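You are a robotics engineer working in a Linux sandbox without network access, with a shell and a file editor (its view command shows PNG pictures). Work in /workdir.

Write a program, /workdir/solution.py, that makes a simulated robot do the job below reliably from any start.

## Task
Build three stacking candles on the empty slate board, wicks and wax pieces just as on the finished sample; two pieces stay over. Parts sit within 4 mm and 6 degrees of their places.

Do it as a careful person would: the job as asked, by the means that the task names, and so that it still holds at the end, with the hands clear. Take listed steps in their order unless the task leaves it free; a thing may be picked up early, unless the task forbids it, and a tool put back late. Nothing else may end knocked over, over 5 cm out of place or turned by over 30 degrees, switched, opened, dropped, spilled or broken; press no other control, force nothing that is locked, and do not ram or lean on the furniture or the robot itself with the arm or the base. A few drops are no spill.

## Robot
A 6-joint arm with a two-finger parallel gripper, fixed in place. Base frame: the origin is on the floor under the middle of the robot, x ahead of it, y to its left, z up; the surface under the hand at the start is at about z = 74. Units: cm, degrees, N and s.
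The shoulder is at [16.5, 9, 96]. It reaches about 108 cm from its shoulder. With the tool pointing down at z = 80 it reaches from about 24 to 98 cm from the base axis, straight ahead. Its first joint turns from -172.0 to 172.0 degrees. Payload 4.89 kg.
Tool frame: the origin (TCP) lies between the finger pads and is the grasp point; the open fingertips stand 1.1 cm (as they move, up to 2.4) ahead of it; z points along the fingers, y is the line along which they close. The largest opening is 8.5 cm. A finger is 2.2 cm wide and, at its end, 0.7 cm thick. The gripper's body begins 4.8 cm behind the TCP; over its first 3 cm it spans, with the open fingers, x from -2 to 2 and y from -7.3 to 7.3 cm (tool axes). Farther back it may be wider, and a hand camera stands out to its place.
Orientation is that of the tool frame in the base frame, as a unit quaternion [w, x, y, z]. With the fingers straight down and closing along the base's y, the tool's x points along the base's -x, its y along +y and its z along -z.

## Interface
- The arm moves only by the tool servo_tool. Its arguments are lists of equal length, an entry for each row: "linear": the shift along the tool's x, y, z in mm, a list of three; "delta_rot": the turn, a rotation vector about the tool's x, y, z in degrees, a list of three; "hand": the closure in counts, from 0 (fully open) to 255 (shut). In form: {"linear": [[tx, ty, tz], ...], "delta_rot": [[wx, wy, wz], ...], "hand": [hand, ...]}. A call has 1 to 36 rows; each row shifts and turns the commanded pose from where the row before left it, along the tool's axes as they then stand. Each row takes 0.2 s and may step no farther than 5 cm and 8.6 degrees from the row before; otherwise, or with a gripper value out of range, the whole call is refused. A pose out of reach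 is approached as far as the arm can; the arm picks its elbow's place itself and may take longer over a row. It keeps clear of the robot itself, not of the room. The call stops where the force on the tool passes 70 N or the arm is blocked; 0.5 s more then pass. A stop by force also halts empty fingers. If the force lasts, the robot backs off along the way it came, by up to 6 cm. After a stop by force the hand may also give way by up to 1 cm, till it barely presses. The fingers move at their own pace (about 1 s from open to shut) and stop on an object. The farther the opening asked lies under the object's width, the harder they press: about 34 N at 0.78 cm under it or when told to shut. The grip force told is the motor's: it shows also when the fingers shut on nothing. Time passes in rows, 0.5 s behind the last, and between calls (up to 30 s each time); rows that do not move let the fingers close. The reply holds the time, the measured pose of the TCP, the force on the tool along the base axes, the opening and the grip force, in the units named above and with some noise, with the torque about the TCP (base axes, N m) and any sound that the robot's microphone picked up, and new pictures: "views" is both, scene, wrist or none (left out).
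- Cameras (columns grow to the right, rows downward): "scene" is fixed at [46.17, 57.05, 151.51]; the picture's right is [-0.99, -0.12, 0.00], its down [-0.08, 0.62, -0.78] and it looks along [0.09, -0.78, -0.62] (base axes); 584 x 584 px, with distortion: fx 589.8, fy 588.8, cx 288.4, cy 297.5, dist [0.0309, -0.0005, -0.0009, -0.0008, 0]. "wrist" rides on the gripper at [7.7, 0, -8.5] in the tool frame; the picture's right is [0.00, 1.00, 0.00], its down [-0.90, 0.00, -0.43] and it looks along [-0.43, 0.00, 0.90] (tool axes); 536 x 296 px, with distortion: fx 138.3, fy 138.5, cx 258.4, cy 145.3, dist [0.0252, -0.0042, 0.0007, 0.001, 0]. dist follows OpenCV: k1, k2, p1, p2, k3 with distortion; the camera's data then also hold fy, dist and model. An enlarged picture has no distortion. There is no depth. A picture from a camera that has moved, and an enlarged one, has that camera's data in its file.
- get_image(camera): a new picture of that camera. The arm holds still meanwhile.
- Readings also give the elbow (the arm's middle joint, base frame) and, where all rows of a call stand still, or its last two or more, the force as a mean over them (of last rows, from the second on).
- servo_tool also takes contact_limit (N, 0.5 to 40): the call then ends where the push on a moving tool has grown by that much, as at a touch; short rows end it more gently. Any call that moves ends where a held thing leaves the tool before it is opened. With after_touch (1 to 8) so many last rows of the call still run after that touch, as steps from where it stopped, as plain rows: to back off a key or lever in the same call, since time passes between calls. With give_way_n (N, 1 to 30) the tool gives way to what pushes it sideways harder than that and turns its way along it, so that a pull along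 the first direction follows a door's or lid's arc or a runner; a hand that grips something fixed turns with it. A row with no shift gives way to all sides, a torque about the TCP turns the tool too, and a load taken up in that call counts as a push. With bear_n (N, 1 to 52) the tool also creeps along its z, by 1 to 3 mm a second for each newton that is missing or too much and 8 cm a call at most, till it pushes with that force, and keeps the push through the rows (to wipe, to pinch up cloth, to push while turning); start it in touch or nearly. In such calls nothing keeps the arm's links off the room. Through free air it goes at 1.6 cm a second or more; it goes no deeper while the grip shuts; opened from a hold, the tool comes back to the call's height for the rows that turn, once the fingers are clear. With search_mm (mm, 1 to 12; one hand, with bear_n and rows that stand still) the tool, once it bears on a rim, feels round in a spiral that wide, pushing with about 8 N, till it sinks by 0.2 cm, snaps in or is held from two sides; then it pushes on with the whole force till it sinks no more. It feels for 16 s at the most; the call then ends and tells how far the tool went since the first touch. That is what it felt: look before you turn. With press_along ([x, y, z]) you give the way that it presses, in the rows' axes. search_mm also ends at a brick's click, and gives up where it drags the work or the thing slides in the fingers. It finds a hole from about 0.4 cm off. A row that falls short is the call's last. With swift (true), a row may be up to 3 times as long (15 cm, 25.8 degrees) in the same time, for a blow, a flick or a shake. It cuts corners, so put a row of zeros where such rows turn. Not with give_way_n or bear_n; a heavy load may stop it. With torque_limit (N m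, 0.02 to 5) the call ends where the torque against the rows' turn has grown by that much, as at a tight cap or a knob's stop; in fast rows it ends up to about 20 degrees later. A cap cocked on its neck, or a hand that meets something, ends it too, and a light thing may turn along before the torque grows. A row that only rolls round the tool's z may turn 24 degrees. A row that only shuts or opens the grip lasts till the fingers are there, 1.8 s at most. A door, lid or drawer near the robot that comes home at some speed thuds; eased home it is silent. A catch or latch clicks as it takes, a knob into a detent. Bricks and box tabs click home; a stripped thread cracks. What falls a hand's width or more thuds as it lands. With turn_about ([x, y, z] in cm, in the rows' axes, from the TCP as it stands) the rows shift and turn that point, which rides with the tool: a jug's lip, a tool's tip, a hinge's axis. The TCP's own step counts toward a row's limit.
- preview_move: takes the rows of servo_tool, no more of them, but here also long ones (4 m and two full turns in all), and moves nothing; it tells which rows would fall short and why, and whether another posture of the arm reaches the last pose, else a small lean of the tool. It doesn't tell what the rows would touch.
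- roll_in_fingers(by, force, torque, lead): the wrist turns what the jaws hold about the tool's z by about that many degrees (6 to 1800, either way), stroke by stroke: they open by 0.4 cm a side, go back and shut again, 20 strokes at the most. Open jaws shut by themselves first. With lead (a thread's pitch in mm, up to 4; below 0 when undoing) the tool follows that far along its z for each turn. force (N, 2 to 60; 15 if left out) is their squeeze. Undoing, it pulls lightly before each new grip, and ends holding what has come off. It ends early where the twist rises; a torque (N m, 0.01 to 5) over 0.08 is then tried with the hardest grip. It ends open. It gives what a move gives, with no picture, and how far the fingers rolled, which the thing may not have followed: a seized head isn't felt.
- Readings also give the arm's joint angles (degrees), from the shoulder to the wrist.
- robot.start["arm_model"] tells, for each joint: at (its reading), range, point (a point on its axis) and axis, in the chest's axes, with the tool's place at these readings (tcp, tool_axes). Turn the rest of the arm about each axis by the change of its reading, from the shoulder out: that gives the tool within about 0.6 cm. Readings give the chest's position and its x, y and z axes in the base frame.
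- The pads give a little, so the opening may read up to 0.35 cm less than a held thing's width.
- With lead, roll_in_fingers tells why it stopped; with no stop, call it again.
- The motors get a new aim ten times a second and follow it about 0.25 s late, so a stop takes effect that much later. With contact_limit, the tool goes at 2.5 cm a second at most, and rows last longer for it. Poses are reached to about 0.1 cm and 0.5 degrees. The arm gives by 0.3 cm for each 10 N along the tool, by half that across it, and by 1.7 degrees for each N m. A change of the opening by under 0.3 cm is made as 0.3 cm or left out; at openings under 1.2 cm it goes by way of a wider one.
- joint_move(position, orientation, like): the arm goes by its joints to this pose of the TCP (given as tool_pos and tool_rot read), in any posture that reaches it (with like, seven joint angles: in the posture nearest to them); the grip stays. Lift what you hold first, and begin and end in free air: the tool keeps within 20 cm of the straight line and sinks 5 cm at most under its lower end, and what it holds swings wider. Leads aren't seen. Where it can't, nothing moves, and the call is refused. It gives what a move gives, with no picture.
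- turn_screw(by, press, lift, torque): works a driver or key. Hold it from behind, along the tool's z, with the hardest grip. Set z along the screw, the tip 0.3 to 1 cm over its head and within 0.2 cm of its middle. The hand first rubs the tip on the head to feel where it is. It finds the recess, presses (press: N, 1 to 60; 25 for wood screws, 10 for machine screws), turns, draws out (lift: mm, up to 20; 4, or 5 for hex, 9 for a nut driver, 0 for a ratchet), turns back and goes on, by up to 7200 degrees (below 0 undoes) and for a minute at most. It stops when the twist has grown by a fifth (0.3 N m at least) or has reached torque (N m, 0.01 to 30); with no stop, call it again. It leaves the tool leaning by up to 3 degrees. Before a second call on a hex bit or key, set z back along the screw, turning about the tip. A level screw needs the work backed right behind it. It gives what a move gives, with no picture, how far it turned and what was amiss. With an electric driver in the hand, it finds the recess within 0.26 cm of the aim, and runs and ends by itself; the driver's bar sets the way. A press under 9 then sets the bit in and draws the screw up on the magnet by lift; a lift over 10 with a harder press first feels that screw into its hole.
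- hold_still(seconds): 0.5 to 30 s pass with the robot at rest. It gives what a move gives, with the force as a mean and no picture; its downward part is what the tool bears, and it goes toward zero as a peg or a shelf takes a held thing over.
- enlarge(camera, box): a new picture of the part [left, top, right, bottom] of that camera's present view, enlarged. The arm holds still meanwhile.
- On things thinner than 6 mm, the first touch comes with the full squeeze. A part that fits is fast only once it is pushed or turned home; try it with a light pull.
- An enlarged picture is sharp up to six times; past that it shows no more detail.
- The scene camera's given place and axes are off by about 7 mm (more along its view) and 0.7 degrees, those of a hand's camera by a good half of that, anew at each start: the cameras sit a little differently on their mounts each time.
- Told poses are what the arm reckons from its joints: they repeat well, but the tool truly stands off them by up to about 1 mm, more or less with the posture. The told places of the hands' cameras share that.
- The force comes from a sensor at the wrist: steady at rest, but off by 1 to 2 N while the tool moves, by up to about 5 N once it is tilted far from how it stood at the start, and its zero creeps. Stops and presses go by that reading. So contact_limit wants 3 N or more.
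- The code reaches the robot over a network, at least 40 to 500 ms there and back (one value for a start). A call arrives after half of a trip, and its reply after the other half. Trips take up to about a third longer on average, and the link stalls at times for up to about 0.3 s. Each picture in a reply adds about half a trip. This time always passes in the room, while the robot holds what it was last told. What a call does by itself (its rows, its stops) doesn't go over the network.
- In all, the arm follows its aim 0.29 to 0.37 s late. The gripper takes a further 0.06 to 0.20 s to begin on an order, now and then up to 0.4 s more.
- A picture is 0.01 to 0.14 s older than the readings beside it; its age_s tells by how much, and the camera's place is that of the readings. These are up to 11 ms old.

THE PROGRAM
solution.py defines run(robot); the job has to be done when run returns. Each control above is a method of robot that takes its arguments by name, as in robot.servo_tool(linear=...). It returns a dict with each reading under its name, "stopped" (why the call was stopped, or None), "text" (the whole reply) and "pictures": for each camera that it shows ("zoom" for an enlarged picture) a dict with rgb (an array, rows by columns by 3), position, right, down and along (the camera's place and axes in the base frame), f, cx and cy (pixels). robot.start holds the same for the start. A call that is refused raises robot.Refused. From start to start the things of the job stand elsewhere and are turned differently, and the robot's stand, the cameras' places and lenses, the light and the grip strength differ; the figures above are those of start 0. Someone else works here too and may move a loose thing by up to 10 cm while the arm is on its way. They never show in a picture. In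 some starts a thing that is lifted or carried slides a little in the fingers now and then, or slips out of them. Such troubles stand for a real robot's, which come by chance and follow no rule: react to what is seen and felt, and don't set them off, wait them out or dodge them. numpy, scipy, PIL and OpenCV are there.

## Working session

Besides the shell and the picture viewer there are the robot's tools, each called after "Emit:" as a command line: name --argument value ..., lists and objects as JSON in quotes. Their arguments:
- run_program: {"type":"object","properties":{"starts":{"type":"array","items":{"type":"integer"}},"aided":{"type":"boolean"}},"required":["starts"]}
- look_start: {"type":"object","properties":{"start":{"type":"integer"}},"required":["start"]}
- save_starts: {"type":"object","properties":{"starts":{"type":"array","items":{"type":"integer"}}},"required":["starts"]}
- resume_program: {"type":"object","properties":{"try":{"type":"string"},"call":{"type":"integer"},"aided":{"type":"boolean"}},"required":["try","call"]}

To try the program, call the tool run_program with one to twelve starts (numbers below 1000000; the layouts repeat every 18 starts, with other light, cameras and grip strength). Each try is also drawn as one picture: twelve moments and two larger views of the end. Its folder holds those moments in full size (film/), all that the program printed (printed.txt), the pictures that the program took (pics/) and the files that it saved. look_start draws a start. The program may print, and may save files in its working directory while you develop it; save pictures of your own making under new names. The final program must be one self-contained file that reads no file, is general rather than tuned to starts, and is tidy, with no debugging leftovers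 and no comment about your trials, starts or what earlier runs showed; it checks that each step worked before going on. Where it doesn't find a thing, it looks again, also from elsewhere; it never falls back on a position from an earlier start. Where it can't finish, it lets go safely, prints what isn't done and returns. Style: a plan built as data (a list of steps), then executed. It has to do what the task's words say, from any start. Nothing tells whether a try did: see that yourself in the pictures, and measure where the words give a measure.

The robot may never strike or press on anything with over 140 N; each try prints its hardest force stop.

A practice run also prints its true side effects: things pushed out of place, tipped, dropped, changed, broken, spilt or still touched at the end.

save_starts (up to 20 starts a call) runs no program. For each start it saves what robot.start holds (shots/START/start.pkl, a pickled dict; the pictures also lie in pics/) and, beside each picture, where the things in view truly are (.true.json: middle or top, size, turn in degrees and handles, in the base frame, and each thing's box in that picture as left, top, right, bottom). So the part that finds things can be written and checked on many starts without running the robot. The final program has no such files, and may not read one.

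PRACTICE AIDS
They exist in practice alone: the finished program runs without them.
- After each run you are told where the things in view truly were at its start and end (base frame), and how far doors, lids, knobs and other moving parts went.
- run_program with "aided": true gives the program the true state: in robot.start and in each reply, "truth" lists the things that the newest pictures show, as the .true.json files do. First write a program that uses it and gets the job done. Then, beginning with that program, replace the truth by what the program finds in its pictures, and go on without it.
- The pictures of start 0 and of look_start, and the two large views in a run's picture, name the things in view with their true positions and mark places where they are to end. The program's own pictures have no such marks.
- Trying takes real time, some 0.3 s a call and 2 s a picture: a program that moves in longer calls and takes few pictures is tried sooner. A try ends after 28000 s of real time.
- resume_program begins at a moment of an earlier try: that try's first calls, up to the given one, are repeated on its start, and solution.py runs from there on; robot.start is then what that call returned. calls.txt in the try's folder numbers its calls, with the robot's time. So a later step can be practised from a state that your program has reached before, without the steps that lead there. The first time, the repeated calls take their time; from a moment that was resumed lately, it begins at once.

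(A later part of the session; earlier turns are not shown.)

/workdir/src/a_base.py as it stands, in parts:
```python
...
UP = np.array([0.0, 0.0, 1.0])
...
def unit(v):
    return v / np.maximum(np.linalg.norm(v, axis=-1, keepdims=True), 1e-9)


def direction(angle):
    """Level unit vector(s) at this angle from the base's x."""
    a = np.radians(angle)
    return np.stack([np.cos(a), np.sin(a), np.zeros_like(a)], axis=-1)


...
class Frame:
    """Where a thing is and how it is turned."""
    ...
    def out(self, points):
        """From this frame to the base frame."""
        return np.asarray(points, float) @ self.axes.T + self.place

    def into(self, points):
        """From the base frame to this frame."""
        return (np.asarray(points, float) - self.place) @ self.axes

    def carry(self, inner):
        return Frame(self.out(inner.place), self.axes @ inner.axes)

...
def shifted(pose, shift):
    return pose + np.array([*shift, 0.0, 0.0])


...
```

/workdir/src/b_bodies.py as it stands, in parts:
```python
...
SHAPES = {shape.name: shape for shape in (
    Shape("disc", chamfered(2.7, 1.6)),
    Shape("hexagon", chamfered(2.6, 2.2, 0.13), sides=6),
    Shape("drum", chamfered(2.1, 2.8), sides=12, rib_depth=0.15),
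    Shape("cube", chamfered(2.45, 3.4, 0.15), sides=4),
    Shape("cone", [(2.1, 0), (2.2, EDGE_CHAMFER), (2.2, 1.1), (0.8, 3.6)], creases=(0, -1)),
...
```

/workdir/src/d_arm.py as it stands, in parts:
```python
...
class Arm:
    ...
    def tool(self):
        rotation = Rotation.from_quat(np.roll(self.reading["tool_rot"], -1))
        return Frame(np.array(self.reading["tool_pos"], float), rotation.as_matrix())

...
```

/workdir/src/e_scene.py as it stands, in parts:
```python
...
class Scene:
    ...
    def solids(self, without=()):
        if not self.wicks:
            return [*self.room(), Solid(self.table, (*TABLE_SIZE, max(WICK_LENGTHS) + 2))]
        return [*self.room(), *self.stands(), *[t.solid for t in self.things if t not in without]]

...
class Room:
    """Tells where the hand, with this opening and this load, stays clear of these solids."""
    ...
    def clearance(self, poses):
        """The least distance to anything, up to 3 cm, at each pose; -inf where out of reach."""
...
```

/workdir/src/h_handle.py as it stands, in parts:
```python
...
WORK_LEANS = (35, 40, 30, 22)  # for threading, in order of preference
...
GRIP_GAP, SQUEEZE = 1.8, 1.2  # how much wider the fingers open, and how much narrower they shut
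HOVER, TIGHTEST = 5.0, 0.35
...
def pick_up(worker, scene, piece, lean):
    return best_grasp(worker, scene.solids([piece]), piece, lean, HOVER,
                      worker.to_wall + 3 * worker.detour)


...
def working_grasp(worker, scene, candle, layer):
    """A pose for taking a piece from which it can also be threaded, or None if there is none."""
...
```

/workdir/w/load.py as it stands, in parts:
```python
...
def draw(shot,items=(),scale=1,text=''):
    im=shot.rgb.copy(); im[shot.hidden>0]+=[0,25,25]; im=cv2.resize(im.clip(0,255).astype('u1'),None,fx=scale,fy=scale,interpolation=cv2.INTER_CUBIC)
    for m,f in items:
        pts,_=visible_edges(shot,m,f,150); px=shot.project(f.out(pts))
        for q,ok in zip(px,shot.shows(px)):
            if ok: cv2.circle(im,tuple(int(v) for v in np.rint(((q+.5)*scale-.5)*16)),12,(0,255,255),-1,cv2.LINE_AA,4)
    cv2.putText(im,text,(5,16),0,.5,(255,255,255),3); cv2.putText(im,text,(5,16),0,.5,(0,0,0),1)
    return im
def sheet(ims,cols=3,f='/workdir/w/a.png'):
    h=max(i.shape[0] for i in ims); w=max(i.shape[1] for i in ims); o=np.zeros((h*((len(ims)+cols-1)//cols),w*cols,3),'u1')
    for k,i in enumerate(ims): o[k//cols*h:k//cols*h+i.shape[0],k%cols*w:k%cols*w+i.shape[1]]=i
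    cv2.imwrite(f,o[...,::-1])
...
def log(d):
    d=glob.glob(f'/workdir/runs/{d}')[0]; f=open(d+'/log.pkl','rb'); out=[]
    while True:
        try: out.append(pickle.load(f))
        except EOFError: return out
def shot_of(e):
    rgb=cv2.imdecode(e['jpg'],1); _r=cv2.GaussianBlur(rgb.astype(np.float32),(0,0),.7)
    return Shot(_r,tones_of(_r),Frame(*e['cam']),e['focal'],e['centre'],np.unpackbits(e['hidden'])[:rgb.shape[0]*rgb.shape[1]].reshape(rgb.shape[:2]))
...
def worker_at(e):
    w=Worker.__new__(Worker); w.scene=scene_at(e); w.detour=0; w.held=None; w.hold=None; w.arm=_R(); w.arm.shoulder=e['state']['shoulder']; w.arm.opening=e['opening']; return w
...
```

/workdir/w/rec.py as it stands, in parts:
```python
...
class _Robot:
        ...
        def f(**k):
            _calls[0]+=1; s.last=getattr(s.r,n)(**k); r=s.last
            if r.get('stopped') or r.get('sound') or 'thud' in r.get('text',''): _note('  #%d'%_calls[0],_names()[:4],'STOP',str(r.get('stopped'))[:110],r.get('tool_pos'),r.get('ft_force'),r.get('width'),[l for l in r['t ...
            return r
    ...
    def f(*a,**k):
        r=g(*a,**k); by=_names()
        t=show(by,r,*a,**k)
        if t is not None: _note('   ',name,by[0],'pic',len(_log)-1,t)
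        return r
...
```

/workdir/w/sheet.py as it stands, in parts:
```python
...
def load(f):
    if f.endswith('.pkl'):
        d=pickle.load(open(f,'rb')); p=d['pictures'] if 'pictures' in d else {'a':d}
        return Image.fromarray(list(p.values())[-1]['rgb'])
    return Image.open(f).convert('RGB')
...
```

```bash
cd /workdir && cat src/i_steps.py src/j_plan.py; cat w/rec.py w/load.py w/ed.py w/build.sh; ls; ls tries 2>/dev/null | tail -20
```

```text
# ------------------------------------------------------------------------------ steps of the job
# A step may be called again after it has failed, and then goes on from the state that it finds.

def inspect(worker, candle, piece=None):
    """Looks at a candle from two sides and finds how its board and its wick stand.

    Gives close pictures of the piece, which is the one on top.
    """
    scene, upright = worker.scene, candle.upright_wick(worker.scene.board)
    stack = [*candle.pieces, piece] if piece else candle.pieces
    top = max((p.solid.top for p in stack), default=scene.board.place[2])
    covers = [p.points for p in stack]
    boards, wicks, pieces = [], [], []
    for _ in worker.both_sides(upright.at(max(upright.tip[2] - 7, top + 5)), (-4, 0, 9),
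                               worker.facing(scene.board), 40, 30):
        boards.append(worker.snap(scene.board.out(block(BOARD_SIZE)), 0.5).behind(covers))
        wicks.append(worker.snap([upright.at(top - 4 * bool(piece)), upright.tip], 2.5,
                                 candle.wick, *stack))
    board = align(boards, BOARD_EDGES, scene.board, (0.3, 0.3, 0, 0, 0, 1), 0.4)[0]
    if edge_support(boards, BOARD_EDGES, board) < 0.35:
        raise Failed("the board is not where it was")
    if apart(board.out(SOCKETS), scene.board.out(SOCKETS)).max() > 0.17:
        scene.move_stand("board", board)
    foot = candle.upright_wick(scene.board).frame.place
    bare = Stick(upright.length, top - foot[2] + 0.1, upright.length)
    frame = fit_wick(wicks, bare, foot)
    frame = align(wicks, bare, frame, (0.05, 0.05, 0.1, 0.5, 0.5, 0), 0.1)[0]
    if edge_support(wicks, replace(bare, low=max(bare.low, bare.length - 2.2)), frame) < 0.33:
        raise Failed("the wick does not stand in its socket")
    candle.wick.frame = frame
    return wicks


def draw_board(worker, gap):
    """Hooks the fingertips behind the board and draws it to this distance from the wall."""
    scene, arm = worker.scene, worker.arm
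    heading, board = worker.facing(scene.board), scene.board
    ahead, way = direction(heading), gap - wall_gap(scene, board)
    if way > 0.4:
        arm.grip(FULL_OPENING)
        edge = board.place + ahead * (BOARD_SIZE[1] / 2 + 0.6) - UP * SAUCER_RISE
        hook = np.array([FINGER_WIDTH / 2, 0, fingertip(FULL_OPENING) - 1.2])
        poses = np.array([putting(hook, edge, heading, lean) for lean in (25, 30, 35, 40)])
        pose = poses[np.argmax(np.minimum(worker.room().clearance(shifted(poses, UP * 3.5)), 1.5))]
        worker.travel(shifted(pose, UP * 3.5))
        if not arm.feel(pose, TOUCH + 2):
            arm.feel(shifted(pose, -ahead * (way + 1.1)), 40, step=0.25)
        drawn = max((pose - arm.pose)[:3] @ ahead - 1.1, 0)
        arm.move(shifted(arm.pose, ahead * 0.5), shifted(arm.pose, ahead * 0.5 + UP * 3.5), step=1.0)
        board = Frame(board.place - ahead * drawn, board.axes)
    shots = [arm.snap(board.out(SOCKETS), SAUCER_RADIUS + 2)
             for _ in worker.both_sides(board.place, (1, 0, 13), heading, 20, 35)]
    board = locate(shots, SAUCERS, board, 1.0, 4)
    if edge_support(shots, SAUCERS, board) < 0.6:
        raise Failed("the board is not where it should be")
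    scene.board = board
    if wall_gap(scene, board) < gap - 0.5:
        raise Failed("the board is still too near to the wall")


def wall_gap(scene, board):
    return TABLE_SIZE[1] / 2 - scene.table.into(board.place)[1]


def move_aside(worker, piece, obstacles):
    """Moves a piece from a cramped place to a free one."""
    if worker.held is not piece:
        if piece not in worker.scene.loose:
            raise Failed("the piece is not to be seen")
        gap, pose = max((pick_up(worker, worker.scene, piece, lean) for lean in OTHER_LEANS),
                        key=lambda option: min(option[0], 1.2))
        if gap < TIGHTEST:
            raise Failed("the fingers cannot get at the piece")
        take_piece(worker, piece, pose)
    set_down(worker, [*worker.scene.solids([piece]), *obstacles])


def take_wick(worker, wick):
    scene, arm = worker.scene, worker.arm
    spot, height = UP * (fingertip(2 * WICK_RADIUS) - GRIP_DEPTH), scene.rack.place[2] + 3
    axis = np.array([*wick.at(scene.rack.place[2] - 1)[:2], height])
    arm.grip(2 * WICK_RADIUS + GRIP_GAP)
    room = Room(scene.solids([wick]), arm.shoulder, arm.opening)
    headings = worker.to_wall + worker.detour + span(60, 15)
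    gaps = room.rising([putting(spot, axis, heading, WORK_LEANS[0]) for heading in headings], 2.5)
    heading = headings[np.argmax(np.minimum(gaps, 1.2) - abs(span(60, 15)) / 200)]
    ahead = direction(heading)
    pose = putting(spot, axis + ahead * ((wick.at(height) - axis) @ ahead), heading, WORK_LEANS[0])
    worker.travel(shifted(pose, UP * 2 - ahead * 4.5))
    blocked = arm.feel(pose, TOUCH)
    arm.settle(arm.pose if blocked else pose)
    stretch = Stick(wick.length, RACK_DEPTH + 0.2, RACK_DEPTH + 6)
    shots = [worker.snap([wick.at(height - 3), wick.at(height + 2)], 1.0, wick)]
    seen = align(shots, stretch, wick.frame, (0, 0.15, 0, 1, 0, 0), 0.3, tool_frame([0, 0, 0, heading + 180, 0]).axes)[0]
    if blocked or edge_support(shots, stretch, seen) < 0.35:
        draw_back(worker)
        raise Failed("the wick is not where it was")
    close_on(worker, wick)
    along = unit(worker.hold.axes[:, 2] * [1, 0, 1])
    worker.hold.axes = turn([0, angle_of(along[[2, 0]]), 0])
    lifted = shifted(pose, UP * (RACK_DEPTH + 0.35))
    arm.move(lifted, shifted(lifted, UP * 0.1 - ahead * 3), step=0.7)


def insert_wick(worker, candle):
    """Puts the foot of the wick into its socket, by sight and then by touch."""
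    scene, arm, wick = worker.scene, worker.arm, candle.wick
    mouth, heading = scene.board.out(candle.socket), worker.facing(scene.board) + worker.detour
    worker.travel(upright_pose(worker.hold, mouth + UP * 1.5, heading))
    for _ in range(3):
        arm.settle(upright_pose(worker.hold, mouth + UP * 1.0, heading))
        shots = [worker.snap([mouth, mouth + UP * 3], SAUCER_RADIUS, wick)]
        basis = np.stack([direction(heading), direction(heading + 90), UP], axis=1)
        lower_end = Stick(wick.length, 0, 4.5)
        frame = align(shots, lower_end, wick.frame, (0.05, 0.1, 0.5, 0.5, 0, 0), 0.5, basis)[0]
        worker.hold, shots = arm.tool.relative(frame), [shots[0].behind([wick.points])]
        board = align(shots, SAUCERS, scene.board, (0.2, 0.2, 0, 0, 0, 0), 0.25)[0]
        if edge_support(shots, SAUCERS, board) < 0.4:
            raise Failed("the board is not where it was")
        mouth = board.out(candle.socket)
        arm.settle(upright_pose(worker.hold, mouth + UP * 0.5, heading))
        arm.feel(upright_pose(worker.hold, mouth - UP * (SOCKET_DEPTH - 0.1), heading), 8, step=0.12)
        if not is_holding(worker) or arm.tool.out(worker.hold.place)[2] < mouth[2] - 0.3:
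            break
        arm.move(shifted(arm.pose, UP * 1.0))
    else:
        raise Failed("the wick does not go into its socket")
    let_go(worker)
    draw_back(worker)


def stand_wick(worker, candle):
    scene, wick = worker.scene, candle.wick
    if worker.held is not wick and within(*scene.rack.into(wick.frame.place)[:2], RACK_SIZE):
        take_wick(worker, wick)
    if worker.held is wick:
        insert_wick(worker, candle)
    inspect(worker, candle)


def seat_pose(worker, place, layer, heading):
    """The hand pose, near this heading, that stands the held piece there, turned as its layer is."""
    if layer.shape.period:
        yaw = tool_frame(upright_pose(worker.hold, place, heading)).carry(worker.hold).yaw
        heading += wrap(worker.scene.board.carry(layer.seat).yaw - yaw, layer.shape.period)
    return upright_pose(worker.hold, place, heading)


def slip_on(worker, candle, layer):
    """Takes the piece over the tip of the wick and down to its seat, and lets go of it."""
    scene, arm, wick = worker.scene, worker.arm, candle.wick
    seat = scene.board.out(layer.seat.place)
    lean = upright_pose(worker.hold, seat, 0)[4]
    heading = delivery(worker, scene.solids([wick]), scene.board, candle, layer, lean)[1][3]
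    worker.travel(seat_pose(worker, wick.tip + UP * 1.2, layer, heading))
    check_hold(worker)
    arm.settle(seat_pose(worker, wick.tip + UP * 0.6, layer, heading))
    engaged = max(wick.tip[2] - 1.3, seat[2] + 1)
    if arm.feel(seat_pose(worker, wick.at(engaged), layer, heading), TOUCH, step=0.15) \
            and is_holding(worker):
        arm.move(seat_pose(worker, wick.tip + UP * 1.2, layer, heading), step=0.7)
        raise Failed("the piece does not go over the tip of the wick")
    if is_holding(worker):
        arm.feel(seat_pose(worker, np.array([*seat[:2], max(engaged - 2, seat[2] + 0.7)]), layer, heading), TOUCH + 2)
    if is_holding(worker):
        lower(worker, seat_pose(worker, seat - UP * 0.15, layer, heading))
    let_go(worker)
    draw_back(worker)


def check_layer(worker, candle, layer):
    """Makes sure that the piece is on its seat. Tells how far it is off, in cm and in degrees."""
    piece, shape = layer.piece, layer.shape
    piece.frame = worker.scene.board.carry(layer.seat)
    shots = inspect(worker, candle, piece)
    seat = worker.scene.board.carry(layer.seat)
    frame = locate(shots, shape, seat, 0.5, shape.period / 2)
    layer.placed = edge_support(shots, shape, frame) > 0.4
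    if not layer.placed:
        raise Failed("the piece is not on its seat")
    piece.frame = frame
    return apart(frame.place, seat.place), abs(wrap(frame.yaw - seat.yaw, shape.period or 1e-9))


def thread(worker, candle, layer):
    scene, piece = worker.scene, layer.piece
    if piece in scene.loose:
        pose = working_grasp(worker, scene, candle, layer)
        if pose is None:
            move_aside(worker, piece, [])
            pose = working_grasp(worker, scene, candle, layer)
        if pose is None:
            raise Failed("there is no room for the hand")
        take_piece(worker, piece, pose)
    if worker.held is piece:
        slip_on(worker, candle, layer)
    off, turned = check_layer(worker, candle, layer)
# ------------------------------------------------------------------------------------ the plan

DETOURS = (0, 0, 14, -14, 24, -24)  # one for each attempt at a step
MAX_DRAW = 4.2


@dataclass
class Step:
    title: str
    action: Callable
    arguments: tuple = ()


SURVEY = [Step("find the boards and the rack", find_stands),
          Step("find the wicks", find_wicks),
          Step("find the wax pieces", find_pieces),
          Step("read the sample", read_sample)]


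def working_place(worker):
    """The nearest place for the board at which every piece passes the window sill on its way."""
    scene = worker.scene
    for way in (0, *np.linspace(1.2, MAX_DRAW, 6)):
        board = Frame(scene.board.place - direction(worker.facing(scene.board)) * way, scene.board.axes)
        if all(delivery(worker, [solid.grown(0.55) for solid in scene.room()[1:]], board, candle, layer, WORK_LEANS[0])[0] > 0.55
               for candle in scene.candles for layer in candle.layers):
            break
    return board


def cramped_pieces(worker, board):
    """The pieces that, when their turn comes, could not be taken in a way fit for threading."""
    candles = [replace(candle, wick=candle.upright_wick(board)) for candle in worker.scene.candles]
    scene = replace(worker.scene, board=board, loose=list(worker.scene.loose),
                    wicks=[candle.wick for candle in candles])
    cramped = []
    for candle in candles:
        for layer in candle.layers:
            if working_grasp(worker, scene, candle, layer) is None:
                cramped.append(layer.piece)
            scene.loose.remove(layer.piece)
            scene.loose.append(replace(layer.piece, frame=board.carry(layer.seat)))
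    return cramped


def plan_job(worker):
    scene, board, steps = worker.scene, working_place(worker), []
    if apart(board.place, scene.board.place) > 0:
        steps.append(Step("draw the board out from the sill", draw_board, (wall_gap(scene, board),)))
    candles = [Solid.post(board.carry(Frame(candle.socket)), SAUCER_RADIUS, candle.wick.length)
               for candle in scene.candles]
    steps += [Step(f"move a {piece.shape.name} to a free place", move_aside, (piece, candles))
              for piece in cramped_pieces(worker, board)]
    steps += [Step(f"stand the wick of candle {candle.number}", stand_wick, (candle,))
              for candle in sorted(scene.candles, key=lambda c: scene.table.into(c.wick.frame.place)[1])]
    steps += [Step(f"put the {layer.shape.name}, piece {k}, on candle {candle.number}", thread,
                   (candle, layer))
              for candle in scene.candles for k, layer in enumerate(candle.layers, 1)]
    return steps


def recover(worker):
    """Looks over the table anew after a failure."""
    if worker.held and not is_holding(worker):
        worker.held = None
    if worker.scene.loose:
        find_pieces(worker)


def execute(worker, steps):
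    """Carries out the steps, and gives those that are left when one fails for good."""
    for done, step in enumerate(steps):
        for attempt, detour in enumerate(DETOURS):
            worker.detour = detour
            try:
                if attempt:
                    recover(worker)
                step.action(worker, *step.arguments)
                break
            except (Failed, worker.arm.robot.Refused) as trouble:
                print(f"Trouble with '{step.title}': {trouble}.")
        else:
            return steps[done:]
    return []


def withdraw(worker):
    worker.face(worker.scene.table.place, (1.5, 0, 36), worker.to_wall, 0)


def run(robot):
    worker = Worker(robot)
    left = execute(worker, SURVEY) or execute(worker, plan_job(worker))
    withdraw(worker)
    print("\n".join(f"Not done: {step.title}." for step in left) or "The three candles are built.")
import pickle, os, time, traceback, sys
np.set_printoptions(precision=2,suppress=True,linewidth=200)
_snap=Arm.snap; _log=[]; _notes=[]; _W=[]; TAG=['']; _calls=[0]
def _note(*a):
    _notes.append(' '.join(str(x) for x in a)); open('notes.txt','a').write(_notes[-1]+'\n')
def _names(n=2):
    f=sys._getframe(n); names=[]
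    while f and len(names)<6:
        if f.f_code.co_name[0] not in '<_': names.append(f.f_code.co_name)
        f=f.f_back
    return names
def _F(f): return None if f is None else (f.place.copy(),f.axes.copy())
def _state(w):
    sc=w.scene
    return dict(table=_F(sc.table),board=_F(sc.board),sample=_F(sc.sample),rack=_F(sc.rack),wicks=[(x.length,_F(x.frame)) for x in sc.wicks],
      pieces=[(p.shape.name,p.colour,_F(p.frame),p in sc.loose) for p in (sc.kit or sc.loose)],hold=_F(w.hold) if w.held else None,
      held=None if not w.held else (sc.kit.index(w.held) if w.held in sc.kit else w.held.length),mount=w.arm.mount.copy(),shoulder=w.arm.shoulder,
      candles=[(c.wick.length,[(sc.kit.index(l.piece),_F(l.seat),l.placed) for l in c.layers]) for c in sc.candles])
class _Robot:
    def __init__(s,r): s.r=r; s.start=r.start; s.Refused=r.Refused; s.last=None
    def __getattr__(s,n):
        def f(**k):
            _calls[0]+=1; s.last=getattr(s.r,n)(**k); r=s.last
            if r.get('stopped') or r.get('sound') or 'thud' in r.get('text',''): _note('  #%d'%_calls[0],_names()[:4],'STOP',str(r.get('stopped'))[:110],r.get('tool_pos'),r.get('ft_force'),r.get('width'),[l for l in r['text'].split('\n') if 'thud' in l or 'sound' in l])
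            return r
        return f
def _rec(self,target,radius):
    shot=_snap(self,target,radius); r=self.robot.last
    _log.append(dict(n=len(_log),call=_calls[0],tag=TAG[0],by=_names(),jpg=cv2.imencode('.png',r['pictures']['zoom']['rgb'])[1],cam=_F(shot.camera),focal=shot.focal,centre=shot.centre,hidden=np.packbits(shot.hidden,axis=None),tool=_F(self.tool),opening=self.opening,target=np.array(target),radius=radius,truth=r.get('truth'),clock=self.reading['clock'],state=_state(_W[0])))
    pickle.dump(_log[-1],open('log.pkl','ab')); _log[-1]=None
    return shot
Arm.snap=_rec
_init=Worker.__init__
def _i(self,robot): _W.append(self); _init(self,_Robot(robot))
Worker.__init__=_i
def _wrap(name,show):
    g=globals()[name]
    def f(*a,**k):
        r=g(*a,**k); by=_names()
        t=show(by,r,*a,**k)
        if t is not None: _note('   ',name,by[0],'pic',len(_log)-1,t)
        return r
    globals()[name]=f
_QUIET=('identify','find_wicks','shows_tip','track_stands','locate','fit_wick')
_wrap('edge_support',lambda by,r,*a: None if by[0] in _QUIET else '%s %.2f'%(getattr(a[1],'name',type(a[1]).__name__),r))
def _d(f,g): return '%s rot %s'%(g.place-f.place,Rotation.from_matrix(g.axes@f.axes.T).as_rotvec(degrees=True).round(1))
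_wrap('align',lambda by,r,sh,m,f,*a,**k: None if by[0] in _QUIET else '%s %s'%(getattr(m,'name',type(m).__name__),_d(f,r[0])))
_wrap('locate',lambda by,r,sh,m,f,*a,**k: None if 'identify' in by or 'track_stands' in by else '%s %s'%(getattr(m,'name',type(m).__name__),_d(f,r)))
_wrap('lower',lambda by,r,*a,**k:'short %.2f'%r)
_wrap('close_on',lambda by,r,w,t:'width %.2f pose %s'%(w.arm.opening,w.arm.pose))
_execute=execute
def execute(worker,steps):
    def tag(step):
        def act(w,*a):
            TAG[0]=step.title; _note('#%d'%_calls[0],'t=%.0f'%w.arm.reading['clock'],step.title)
            try: step.action(w,*a)
            except Failed as e: _note('  FAILED',e,[f.name for f in traceback.extract_tb(e.__traceback__)][1:]); raise
        return replace(step,action=act)
    return _execute(worker,[tag(s) for s in steps])
import glob,pickle,json,sys,time
import numpy as np
np.set_printoptions(precision=2,suppress=True,linewidth=200)
for _f in sorted(glob.glob('/workdir/src/[a-y]_*.py')):
    exec(compile(open(_f).read(),_f,'exec'),globals())
def truth(s):
    return {t['name']:t for t in json.load(open(f'/workdir/shots/{s}/pics/000_scene.true.json'))['things']}
def start(s): return pickle.load(open(f'/workdir/shots/{s}/start.pkl','rb'))
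class _R: pass
def rawshot(f,s=10):
    d=pickle.load(open(f,'rb')); r=_R(); r.start=start(s); A=Arm(r); A.reading=d['arm']
    s=Shot.of(d['pictures']['zoom']); s.camera.place=A.tool.place+s.camera.axes@A.lens.axes.T@A.lens.place
    return s.behind_spheres(carried(A.tool,finger_spheres(A.opening)))
def draw(shot,items=(),scale=1,text=''):
    im=shot.rgb.copy(); im[shot.hidden>0]+=[0,25,25]; im=cv2.resize(im.clip(0,255).astype('u1'),None,fx=scale,fy=scale,interpolation=cv2.INTER_CUBIC)
    for m,f in items:
        pts,_=visible_edges(shot,m,f,150); px=shot.project(f.out(pts))
        for q,ok in zip(px,shot.shows(px)):
            if ok: cv2.circle(im,tuple(int(v) for v in np.rint(((q+.5)*scale-.5)*16)),12,(0,255,255),-1,cv2.LINE_AA,4)
    cv2.putText(im,text,(5,16),0,.5,(255,255,255),3); cv2.putText(im,text,(5,16),0,.5,(0,0,0),1)
    return im
def sheet(ims,cols=3,f='/workdir/w/a.png'):
    h=max(i.shape[0] for i in ims); w=max(i.shape[1] for i in ims); o=np.zeros((h*((len(ims)+cols-1)//cols),w*cols,3),'u1')
    for k,i in enumerate(ims): o[k//cols*h:k//cols*h+i.shape[0],k%cols*w:k%cols*w+i.shape[1]]=i
    cv2.imwrite(f,o[...,::-1])
def topim(v,pts=(),scale=3):
    im=np.clip(150*np.exp(v.colour)*v.known[...,None],0,255).astype('u1').transpose(1,0,2)[::-1]; im=cv2.resize(im,None,fx=scale,fy=scale,interpolation=cv2.INTER_NEAREST)
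    for p in pts:
        q=v.frame.into(p); cv2.circle(im,(int(im.shape[1]/2+q[0]/v.cell*scale),int(im.shape[0]/2-q[1]/v.cell*scale)),3,(0,0,0),-1)
    return im
def log(d):
    d=glob.glob(f'/workdir/runs/{d}')[0]; f=open(d+'/log.pkl','rb'); out=[]
    while True:
        try: out.append(pickle.load(f))
        except EOFError: return out
def shot_of(e):
    rgb=cv2.imdecode(e['jpg'],1); _r=cv2.GaussianBlur(rgb.astype(np.float32),(0,0),.7)
    return Shot(_r,tones_of(_r),Frame(*e['cam']),e['focal'],e['centre'],np.unpackbits(e['hidden'])[:rgb.shape[0]*rgb.shape[1]].reshape(rgb.shape[:2]))
def scene_at(e):
    S=e['state']; F=lambda x: x and Frame(*x)
    sc=Scene(F(S['table']),F(S['board']),F(S['sample']),F(S['rack']),[Wick(l,F(f)) for l,f in S['wicks']])
    sc.kit=[Piece(SHAPES[n],c,F(f)) for n,c,f,_ in S['pieces']]; sc.loose=[p for p,x in zip(sc.kit,S['pieces']) if x[3]]
    sc.candles=[Candle(k+1,[w for w in sc.wicks if w.length==l][0],[Layer(sc.kit[i].shape,sc.kit[i].colour,F(f),sc.kit[i],pl) for i,f,pl in ls]) for k,(l,ls) in enumerate(S['candles'])]
    return sc
def worker_at(e):
    w=Worker.__new__(Worker); w.scene=scene_at(e); w.detour=0; w.held=None; w.hold=None; w.arm=_R(); w.arm.shoulder=e['state']['shoulder']; w.arm.opening=e['opening']; return w
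def tr(e): return {t['name']:t for t in (e['truth'] or [])}
def sub(f,a,b,n=1):
    f='/workdir/src/'+f; s=open(f).read(); assert a in s,(f,a); open(f,'w').write(s.replace(a,b,n))
def cut(f,a,b,new):
    f='/workdir/src/'+f; s=open(f).read(); i=s.index(a); j=s.index(b,i) if b else len(s); open(f,'w').write(s[:i]+new+s[j:])
#!/bin/bash
cd /workdir; python - "$@" <<'P'
import glob,sys
parts=[open(f).read().strip('\n') for f in sorted(glob.glob('src/[a-z]_*.py'))+sys.argv[1:]]
open('solution.py','w').write('\n\n\n'.join(parts)+'\n')
P
python -m py_compile solution.py; wc -l solution.py
__pycache__
pics
runs
shots
solution.py
src
start0
w
```

```bash
cd /workdir && ls runs | tail -12; ls runs/017_start4; grep -v "^    " runs/017_start4/notes.txt | head -60; echo; cat runs/017_start4/printed.txt | tail -30
```

```text
012_start9
013_start0
013_start16
014_start0
015_start0
016_start0
017_start0
017_start1
017_start2
017_start3
017_start4
017_start5
calls.txt
film
film.png
log.pkl
notes.txt
pics
printed.txt
solution.py
#0 t=0 find the boards and the rack
#25 t=37 find the wicks
#35 t=44 find the wax pieces
#83 t=78 read the sample
#121 t=159 move a drum to a free place
  #137 ['follow', 'feel', 'lower', 'f'] STOP stopped in row 8: the force on the tool changed by as much as was asked; the commanded pose now lies on the ro [95.42, -14.24, 76.95] [-0.2, 0.9, 1.2] 4.05 []
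#139 t=200 move a cone to a free place
  #155 ['follow', 'feel', 'lower', 'f'] STOP stopped in row 7: the force on the tool changed by as much as was asked; the commanded pose now lies on the ro [39.6, -58.69, 76.6] [0.7, 0.5, 0.8] 4.28 []
#157 t=236 stand the wick of candle 3
  #173 ['follow', 'feel', 'insert_wick', 'stand_wick'] STOP stopped in row 12: the force on the tool changed by as much as was asked; the commanded pose now lies on the r [57.01, -41.88, 82.47] [1.4, 1.1, -0.4] 0.61 []
#181 t=276 stand the wick of candle 1
#205 t=313 stand the wick of candle 2
#231 t=355 put the disc, piece 1, on candle 1
#256 t=399 put the cube, piece 2, on candle 1
  FAILED the piece does not sit in the fingers as it should ['thread', 'slip_on', 'check_hold']
#279 t=434 put the cube, piece 2, on candle 1
  FAILED the piece does not sit in the fingers as it should ['thread', 'slip_on', 'check_hold']
#302 t=473 put the cube, piece 2, on candle 1
  FAILED the piece does not sit in the fingers as it should ['thread', 'slip_on', 'check_hold']
#321 t=511 put the cube, piece 2, on candle 1
  FAILED the piece does not sit in the fingers as it should ['thread', 'slip_on', 'check_hold']
#344 t=546 put the cube, piece 2, on candle 1
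  FAILED the piece does not sit in the fingers as it should ['thread', 'slip_on', 'check_hold']
#367 t=584 put the cube, piece 2, on candle 1
  FAILED the piece does not sit in the fingers as it should ['thread', 'slip_on', 'check_hold']

Trouble with 'put the cube, piece 2, on candle 1': the piece does not sit in the fingers as it should.
Trouble with 'put the cube, piece 2, on candle 1': the piece does not sit in the fingers as it should.
Trouble with 'put the cube, piece 2, on candle 1': the piece does not sit in the fingers as it should.
Trouble with 'put the cube, piece 2, on candle 1': the piece does not sit in the fingers as it should.
Trouble with 'put the cube, piece 2, on candle 1': the piece does not sit in the fingers as it should.
Trouble with 'put the cube, piece 2, on candle 1': the piece does not sit in the fingers as it should.
Not done: put the cube, piece 2, on candle 1.
Not done: put the drum, piece 3, on candle 1.
Not done: put the cone, piece 4, on candle 1.
Not done: put the cube, piece 1, on candle 2.
Not done: put the ball, piece 2, on candle 2.
Not done: put the drum, piece 3, on candle 2.
Not done: put the cube, piece 4, on candle 2.
Not done: put the ball, piece 5, on candle 2.
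Not done: put the drum, piece 1, on candle 3.
Not done: put the disc, piece 2, on candle 3.
Not done: put the ball, piece 3, on candle 3.
Not done: put the hexagon, piece 4, on candle 3.
Not done: put the cone, piece 5, on candle 3.
```

```bash
cd /workdir && tail -50 runs/017_start1/notes.txt; cat runs/017_start1/printed.txt | tail; du -sh runs pics shots; df -h /workdir | tail -1
```

```text
    lower slip_on pic 132 short 0.24
    align inspect pic 136 Lines [-0.03 -0.1   0.  ] rot [0. 0. 0.]
    edge_support inspect pic 136 Lines 0.62
    align inspect pic 136 Stick [-0.01  0.01  0.02] rot [ 0.  0. -0.]
    edge_support inspect pic 136 Stick 0.71
    locate check_layer pic 136 ball [ 0.07 -0.13  0.  ] rot [0. 0. 0.]
    edge_support check_layer pic 136 ball 0.66
#343 t=705 put the drum, piece 3, on candle 2
    locate take_piece pic 137 drum [-0.02 -0.06  0.  ] rot [ 0.  0. -0.]
    edge_support take_piece pic 137 drum 0.81
    align take_piece pic 138 drum [0.   0.02 0.01] rot [ 0.   0.  -0.6]
    edge_support take_piece pic 138 drum 0.68
    close_on take_piece pic 138 width 4.03 pose [ 39.19 -48.67  76.69 -53.81  34.81]
    align check_hold pic 139 drum [-0.01  0.02  0.05] rot [-1.7 -1.  -0.4]
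    edge_support check_hold pic 139 drum 0.75
    lower slip_on pic 139 short 0.30
    align inspect pic 143 Lines [-0.02 -0.08  0.  ] rot [0. 0. 0.]
    edge_support inspect pic 143 Lines 0.65
    align inspect pic 143 Stick [0.02 0.01 0.1 ] rot [ 0.  -0.1 -0. ]
    edge_support inspect pic 143 Stick 0.85
    locate check_layer pic 143 drum [ 0.05 -0.22  0.  ] rot [0.  0.  0.8]
    edge_support check_layer pic 143 drum 0.70
#371 t=763 put the cube, piece 4, on candle 2
    locate take_piece pic 144 cube [-0.01 -0.02  0.  ] rot [ 0.   0.  -0.2]
    edge_support take_piece pic 144 cube 0.77
    align take_piece pic 145 cube [-0.01 -0.01  0.01] rot [0.  0.  0.1]
    edge_support take_piece pic 145 cube 0.78
    close_on take_piece pic 145 width 3.48 pose [ 88.12 -17.2   76.75  -6.2   34.85]
    align check_hold pic 146 cube [-0.03  0.05  0.03] rot [-0.1 -0.1 -0.2]
    edge_support check_hold pic 146 cube 0.36
  #391 ['follow', 'feel', 'lower', 'f'] STOP stopped in row 6: the force on the tool changed by as much as was asked; the commanded pose now lies on the ro [59.76, -53.96, 89.81] [0.5, -0.6, 0.7] 3.43 []
    lower slip_on pic 146 short 0.90
    align inspect pic 150 Lines [-0.   -0.11  0.  ] rot [0. 0. 0.]
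    edge_support inspect pic 150 Lines 0.68
    align inspect pic 150 Stick [ 0.   -0.01  0.01] rot [-0. -0. -0.]
    edge_support inspect pic 150 Stick 0.73
    locate check_layer pic 150 cube [-0.02  0.04  0.  ] rot [0.  0.  0.3]
    edge_support check_layer pic 150 cube 0.60
#399 t=823 put the ball, piece 5, on candle 2
  FAILED there is no clear way for the hand ['thread', 'take_piece', 'travel', 'route']
#411 t=850 put the ball, piece 5, on candle 2
  FAILED there is no clear way for the hand ['thread', 'take_piece', 'travel', 'route']
#430 t=897 put the ball, piece 5, on candle 2
  FAILED there is no clear way for the hand ['thread', 'take_piece', 'travel', 'route']
#442 t=922 put the ball, piece 5, on candle 2
  FAILED there is no clear way for the hand ['thread', 'take_piece', 'travel', 'route']
#454 t=948 put the ball, piece 5, on candle 2
  FAILED there is no clear way for the hand ['thread', 'take_piece', 'travel', 'route']
#466 t=974 put the ball, piece 5, on candle 2
  FAILED there is no clear way for the hand ['thread', 'take_piece', 'travel', 'route']
Trouble with 'put the ball, piece 5, on candle 2': there is no clear way for the hand.
Trouble with 'put the ball, piece 5, on candle 2': there is no clear way for the hand.
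Trouble with 'put the ball, piece 5, on candle 2': there is no clear way for the hand.
Trouble with 'put the ball, piece 5, on candle 2': there is no clear way for the hand.
Not done: put the ball, piece 5, on candle 2.
Not done: put the drum, piece 1, on candle 3.
Not done: put the disc, piece 2, on candle 3.
Not done: put the ball, piece 3, on candle 3.
Not done: put the hexagon, piece 4, on candle 3.
Not done: put the cone, piece 5, on candle 3.
1.6G	runs
4.0K	pics
82M	shots
/dev/vda        252G  3.2G   79G   4% /
```

```bash
cd /workdir && cat > w/t1.py <<'E'
exec(open('/workdir/w/load.py').read())
L=log('017_start1'); e=L[151]; print(e['tag'],e['by']); w=worker_at(e); sc=w.scene
print('table',sc.table.place,sc.table.yaw,'board',sc.table.into(sc.board.place),sc.board.yaw-sc.table.yaw,'towall',w.to_wall)
c=sc.candles[1]; l=c.layers[4]; print(sc.table.into(l.piece.frame.place))
for lean in WORK_LEANS: print(lean,pick_up(w,sc,l.piece,lean))
pose=working_grasp(w,sc,c,l); print(pose)
room=Room(sc.solids(),w.arm.shoulder,l.shape.width+GRIP_GAP)
g=shifted(pose,UP*HOVER)
for z in (0,2,4,9,17): print(z,[ room.clearance([shifted(g,UP*z+b*d) for d in (0,3,6,13,24)]) for b in (-direction(g[3]),-direction(w.to_wall),direction(w.to_wall+90),direction(w.to_wall-90))])
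for cd in sc.candles: print(sc.table.into(cd.wick.frame.place),cd.wick.length)
E
python w/t1.py
```

```text
put the ball, piece 5, on candle 2 ['overview', 'find_pieces', 'recover', 'execute', 'execute', 'run']
table [ 59.53 -54.13  74.  ] -134.98195904069686 board [-0.3   0.75  2.34] -0.03912997881360525 towall -44.981959040696864
[11.04 13.38  0.  ]
35 (np.float64(2.5089558274166572), array([ 60.54, -71.23,  76.85, -14.98,  35.  ]))
40 (np.float64(2.361432201363428), array([ 60.46, -71.21,  76.79, -14.98,  40.  ]))
30 (np.float64(1.176234783230532), array([ 60.62, -71.25,  76.91, -14.98,  30.  ]))
22 (np.float64(-0.06593449270277185), array([ 60.88, -71.09,  76.98, -44.98,  22.  ]))
[ 60.54 -71.23  76.85 -14.98  35.  ]
0 [array([2.39, 1.61, 0.78, 3.  , 3.  ]), array([ 2.39,  1.77, -1.14,  1.29,  3.  ]), array([2.39, 2.08, 1.29, 0.52, 0.  ]), array([ 2.39, -0.22, -2.99, -3.05, -2.6 ])]
2 [array([1.35, 1.61, 0.8 , 3.  , 3.  ]), array([ 1.35,  1.86, -1.08,  1.25,  3.  ]), array([1.35, 1.35, 1.32, 1.17, 0.  ]), array([ 1.35, -0.22, -2.99, -2.16, -2.22])]
4 [array([-0.65,  0.95,  0.84,  3.  ,  3.  ]), array([-0.65,  1.3 , -0.51,  1.21,  3.  ]), array([-0.65, -0.65, -0.65, -0.65, -0.65]), array([-0.65, -0.65, -2.99, -1.17, -2.22])]
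9 [array([-1.3 ,  0.08,  1.72,  3.  ,  3.  ]), array([-1.3 ,  0.47,  1.7 ,  1.12,  3.  ]), array([-1.3, -1.3, -1.3, -1.3, -1.3]), array([-1.3 , -1.3 , -1.42, -1.3 , -1.3 ])]
17 [array([-1.88, -1.88, -0.24,  3.  ,  3.  ]), array([-1.88, -1.88,  0.57,  3.  ,  3.  ]), array([-1.88, -1.88, -1.88, -1.88, -1.88]), array([-1.88, -1.88, -1.88, -1.88,  -inf])]
[-9.85  0.97  0.77] 14.1
[-0.2   0.58  0.8 ] 19.9
[9.18 0.78 0.81] 16.7
```

```bash
cd /workdir && sed -n 1,140p runs/017_start4/notes.txt | cut -c1-170 | grep -n -E "check_hold|^#|close_on|insert_wick" | head -70; python - <<'E'
exec(open('/workdir/w/load.py').read())
L=log('017_start4')
for e in L:
    if 'check_hold' in e['by']: print(e['n'],e['tag'],[t for t in e['truth'] if 'cube' in t['name'] and 'cream' in t['name']][:1])
E
```

```text
1:#0 t=0 find the boards and the rack
9:#25 t=37 find the wicks
11:#35 t=44 find the wax pieces
12:#83 t=78 read the sample
21:#121 t=159 move a drum to a free place
26:    close_on take_piece pic 77 width 4.05 pose [ 77.95 -36.27  76.73 -52.15  19.77]
27:    align check_hold pic 78 drum [ 0.03  0.11 -0.18] rot [-1.  -0.3 -0.2]
28:    edge_support check_hold pic 78 drum 0.79
31:#139 t=200 move a cone to a free place
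36:    close_on take_piece pic 80 width 4.28 pose [ 62.56 -50.44  76.61 -44.83  20.28]
37:    align check_hold pic 81 cone [0.05 0.03 0.04] rot [0.1 0.1 0. ]
38:    edge_support check_hold pic 81 cone 0.90
41:#157 t=236 stand the wick of candle 3
44:    close_on take_wick pic 82 width 0.61 pose [ 74.54 -17.32  81.2  -44.88  34.85]
45:    align insert_wick pic 83 Stick [ 0.05  0.05 -0.05] rot [-0.  0. -0.]
46:    align insert_wick pic 83 Lines [-0.02  0.01  0.  ] rot [0. 0. 0.]
47:    edge_support insert_wick pic 83 Lines 0.70
48:  #173 ['follow', 'feel', 'insert_wick', 'stand_wick'] STOP stopped in row 12: the force on the tool changed by as much as was asked; the commanded pose now lies on the r
53:#181 t=276 stand the wick of candle 1
56:    close_on take_wick pic 88 width 0.61 pose [ 77.57 -21.21  81.16 -44.71  34.49]
57:    align insert_wick pic 89 Stick [ 0.06  0.05 -0.05] rot [ 0. -0.  0.]
58:    align insert_wick pic 89 Lines [ 0.06 -0.03  0.  ] rot [0. 0. 0.]
59:    edge_support insert_wick pic 89 Lines 0.65
64:#205 t=313 stand the wick of candle 2
67:    close_on take_wick pic 94 width 0.61 pose [ 80.41 -24.84  81.15 -45.19  34.89]
68:    align insert_wick pic 95 Stick [0.06 0.06 0.09] rot [-0.1  0.1 -0. ]
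69:    align insert_wick pic 95 Lines [ 0.06 -0.1   0.  ] rot [0. 0. 0.]
70:    edge_support insert_wick pic 95 Lines 0.71
75:#231 t=355 put the disc, piece 1, on candle 1
80:    close_on take_piece pic 101 width 5.36 pose [ 36.07 -49.98  76.49 -30.19  34.78]
81:    align check_hold pic 102 disc [ 0.12 -0.04  0.02] rot [ 0.1  0.1 -0. ]
82:    edge_support check_hold pic 102 disc 0.75
90:#256 t=399 put the cube, piece 2, on candle 1
95:    close_on take_piece pic 108 width 3.48 pose [ 65.37 -12.54  76.76  -9.47  35.15]
96:    align check_hold pic 109 cube [-0.   -0.   -0.01] rot [ 0.3  0.3 -0.1]
97:    edge_support check_hold pic 109 cube 0.20
98:  FAILED the piece does not sit in the fingers as it should ['thread', 'slip_on', 'check_hold']
99:#279 t=434 put the cube, piece 2, on candle 1
100:    align check_hold pic 115 cube [-0.01  0.03  0.02] rot [ 0.1  0.1 -0.6]
101:    edge_support check_hold pic 115 cube 0.15
102:  FAILED the piece does not sit in the fingers as it should ['thread', 'slip_on', 'check_hold']
103:#302 t=473 put the cube, piece 2, on candle 1
104:    align check_hold pic 127 cube [-0.01  0.02  0.13] rot [-1.  -1.  -0.6]
105:    edge_support check_hold pic 127 cube 0.16
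106:  FAILED the piece does not sit in the fingers as it should ['thread', 'slip_on', 'check_hold']
107:#321 t=511 put the cube, piece 2, on candle 1
108:    align check_hold pic 135 cube [-0.01  0.01  0.03] rot [-0.3 -0.3 -0. ]
109:    edge_support check_hold pic 135 cube 0.13
110:  FAILED the piece does not sit in the fingers as it should ['thread', 'slip_on', 'check_hold']
111:#344 t=546 put the cube, piece 2, on candle 1
112:    align check_hold pic 147 cube [-0.01  0.01  0.07] rot [-0.2 -0.3 -0. ]
113:    edge_support check_hold pic 147 cube 0.13
114:  FAILED the piece does not sit in the fingers as it should ['thread', 'slip_on', 'check_hold']
115:#367 t=584 put the cube, piece 2, on candle 1
116:    align check_hold pic 159 cube [ 0.   -0.01  0.14] rot [0.2 0.2 0.1]
117:    edge_support check_hold pic 159 cube 0.13
118:  FAILED the piece does not sit in the fingers as it should ['thread', 'slip_on', 'check_hold']
78 move a drum to a free place [{'name': 'cream wax cube', 'centre': [66.1, -12.7, 75.7], 'size': [4.9, 4.9, 3.4], 'yaw': -144.0, 'tilt': 0, 'foot_top_z': [74.0, 77.4]}]
81 move a cone to a free place [{'name': 'cream wax cube', 'centre': [66.1, -12.7, 75.7], 'size': [4.9, 4.9, 3.4], 'yaw': -144.0, 'tilt': 0, 'foot_top_z': [74.0, 77.4]}]
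102 put the disc, piece 1, on candle 1 [{'name': 'cream wax cube', 'centre': [66.1, -12.7, 75.7], 'size': [4.9, 4.9, 3.4], 'yaw': -144.0, 'tilt': 0, 'foot_top_z': [74.0, 77.4]}]
109 put the cube, piece 2, on candle 1 [{'name': 'cream wax cube', 'centre': [70.2, -27.9, 91.2], 'size': [4.9, 4.9, 3.4], 'yaw': -180.0, 'tilt': 3, 'foot_top_z': [89.3, 93.1]}]
115 put the cube, piece 2, on candle 1 [{'name': 'cream wax cube', 'centre': [70.5, -28.1, 90.4], 'size': [4.9, 4.9, 3.4], 'yaw': -179.0, 'tilt': 11, 'foot_top_z': [88.1, 92.7]}]
127 put the cube, piece 2, on candle 1 [{'name': 'cream wax cube', 'centre': [70.4, -28.2, 90.6], 'size': [4.9, 4.9, 3.4], 'yaw': -178.0, 'tilt': 14, 'foot_top_z': [88.1, 93.1]}]
135 put the cube, piece 2, on candle 1 [{'name': 'cream wax cube', 'centre': [71.0, -28.6, 89.7], 'size': [4.9, 4.9, 3.4], 'yaw': -177.0, 'tilt': 23, 'foot_top_z': [86.8, 92.6]}]
147 put the cube, piece 2, on candle 1 [{'name': 'cream wax cube', 'centre': [70.8, -28.4, 89.6], 'size': [4.9, 4.9, 3.4], 'yaw': -177.0, 'tilt': 21, 'foot_top_z': [86.8, 92.4]}]
159 put the cube, piece 2, on candle 1 [{'name': 'cream wax cube', 'centre': [70.9, -28.5, 89.4], 'size': [4.9, 4.9, 3.4], 'yaw': -178.0, 'tilt': 18, 'foot_top_z': [86.7, 92.1]}]
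```

```bash
cd /workdir && cat > w/t2.py <<'E'
exec(open('/workdir/w/load.py').read())
L=log('017_start4'); ims=[]
for n in (108,109,115,127,135,159):
    e=L[n]; s=shot_of(e); ims.append(draw(s,[],1,str(n)))
L=log('017_start1'); ims.append(draw(shot_of(L[146]),[],1,'146')); ims.append(draw(shot_of(L[139]),[],1,'139'))
print(ims[0].shape); sheet(ims,3)
E
python w/t2.py
```

```text
(294, 536, 3)
```

View /workdir/w/a.png

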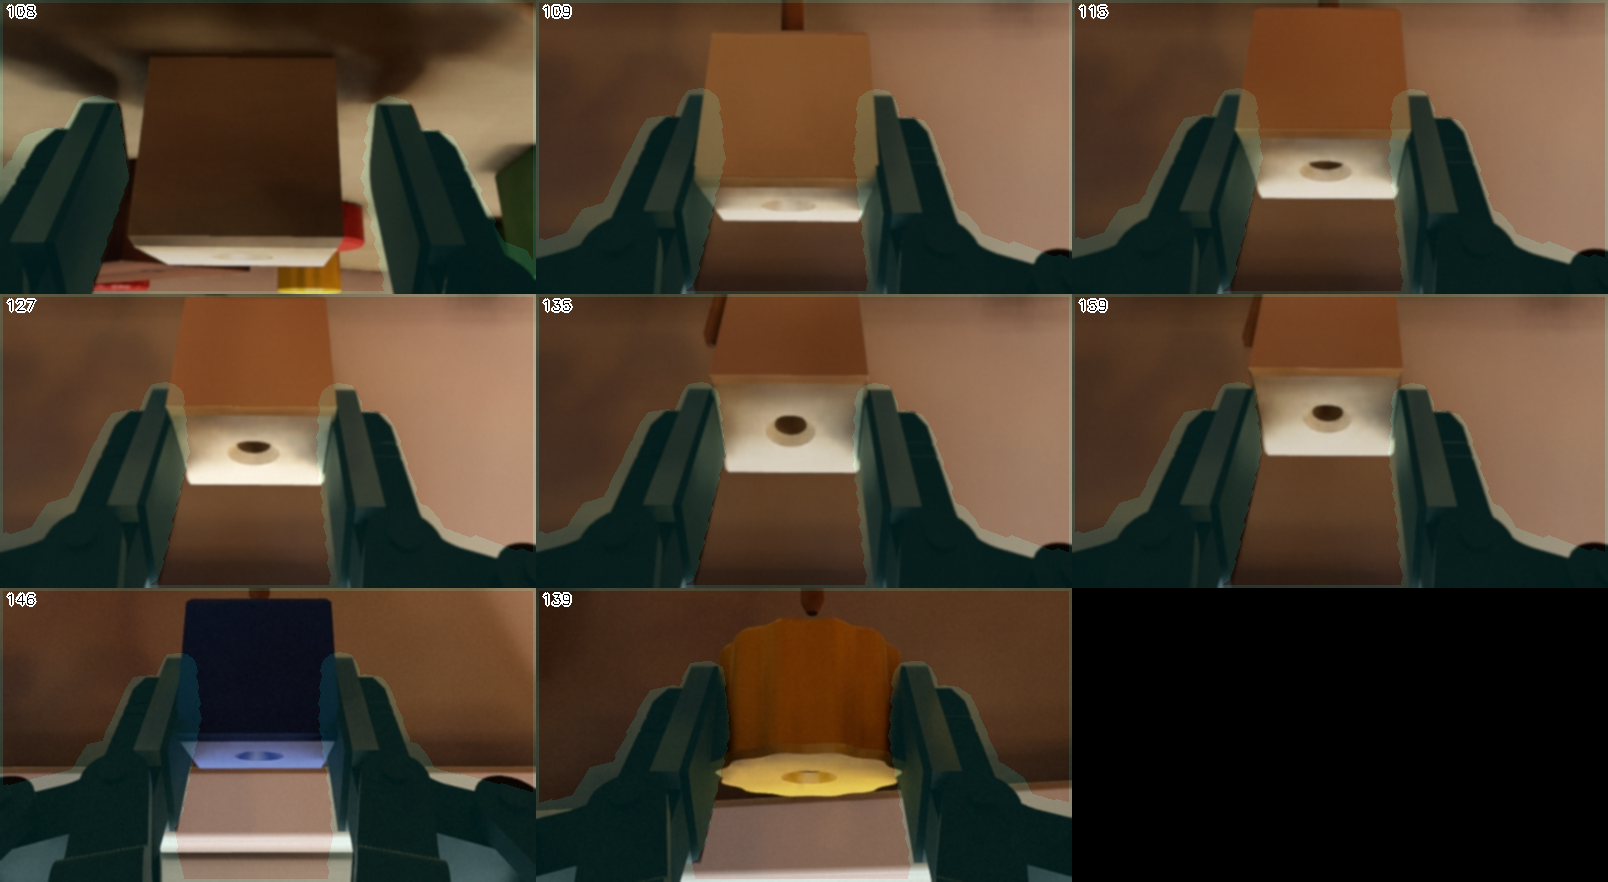

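```bash
cd /workdir && cat > w/t3.py <<'E'
exec(open('/workdir/w/load.py').read())
for d in sys.argv[1:]:
  L=log(d); print(d)
  for e in L:
    if e['by'][0]=='check_hold' or (len(e['by'])>1 and e['by'][1]=='check_hold'):
        S=e['state']; tool=Frame(*e['tool']); f=tool.carry(Frame(*S['hold'])); sh=SHAPES[S['pieces'][S['held']][0]]
        mid=f.out(UP*sh.height/2); ts=[t for t in e['truth'] if 'wax' in t['name'] and 'centre' in t]
        t=min(ts,key=lambda t:np.linalg.norm(t['centre']-mid)); dd=t['centre']-mid; a=-tool.axes[:,0]*[1,1,0]; a=unit(a)
        if np.linalg.norm(dd)>.25 or t['tilt']>2: print('  ',e['n'],'t=%.0f'%e['clock'],t['name'],'ahead %.2f side %.2f up %.2f'%(dd@a,dd@np.cross(UP,a),dd[2]),'tilt',t['tilt'],'open %.2f'%e['opening'])
E
python w/t3.py 017_start{0,1,2,3,4,5}; sed -n 250,282p runs/017_start4/calls.txt | cut -c1-200
```

```text
017_start0
   189 t=930 pink wax ball ahead 0.04 side 9.49 up -2.15 tilt 0 open 4.51
   196 t=971 pink wax ball ahead 0.15 side 9.46 up -2.94 tilt 0 open 4.25
017_start1
   146 t=793 blue wax cube ahead -0.14 side 0.01 up -0.66 tilt 2 open 3.43
017_start2
   233 t=1066 pink wax ball ahead 0.23 side 9.54 up -2.07 tilt 0 open 4.47
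   240 t=1114 pink wax ball ahead 0.32 side 9.54 up -2.86 tilt 0 open 4.37
017_start3
   188 t=920 pink wax ball ahead 0.29 side 9.22 up -2.11 tilt 0 open 4.47
   195 t=964 pink wax ball ahead 0.18 side 9.39 up -2.75 tilt 0 open 4.29
017_start4
   78 t=191 yellow ribbed wax drum ahead -0.09 side -0.08 up -0.28 tilt 0 open 4.05
   81 t=228 blue wax disc ahead -8.57 side 3.60 up -5.93 tilt 0 open 4.28
   109 t=419 cream wax cube ahead 0.06 side -0.06 up -0.69 tilt 3 open 3.48
   115 t=442 cream wax cube ahead 0.35 side -0.07 up -1.38 tilt 11 open 3.44
   127 t=480 cream wax cube ahead 0.49 side -0.05 up -1.61 tilt 14 open 3.44
   135 t=516 cream wax cube ahead 0.98 side -0.05 up -2.10 tilt 23 open 3.44
   147 t=554 cream wax cube ahead 0.92 side -0.07 up -2.24 tilt 21 open 3.44
   159 t=591 cream wax cube ahead 1.05 side -0.03 up -2.56 tilt 18 open 3.44
017_start5
   183 t=990 pink wax ball ahead 0.15 side 9.50 up -2.17 tilt 0 open 4.48
   190 t=1040 pink wax ball ahead 0.09 side 9.56 up -2.76 tilt 0 open 4.40
250 393.6 s servo_tool
251 395.8 s servo_tool
252 395.8 s enlarge
253 396.0 s enlarge
254 399.1 s servo_tool
255 399.1 s enlarge
256 399.2 s enlarge
257 401.3 s servo_tool
258 403.5 s servo_tool
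259 403.6 s enlarge
260 405.1 s servo_tool
261 408.2 s servo_tool
262 409.5 s servo_tool
263 410.8 s servo_tool
264 412.1 s servo_tool
265 412.2 s enlarge
266 413.8 s servo_tool
267 415.7 s servo_tool
268 419.3 s servo_tool
269 419.3 s enlarge
270 422.6 s servo_tool
271 422.7 s enlarge
272 425.4 s servo_tool
273 425.4 s enlarge
274 428.1 s servo_tool
275 428.1 s enlarge
276 430.8 s servo_tool
277 430.9 s enlarge
278 433.6 s servo_tool
279 433.6 s enlarge
280 442.1 s servo_tool
281 442.2 s enlarge
282 446.4 s servo_tool
```

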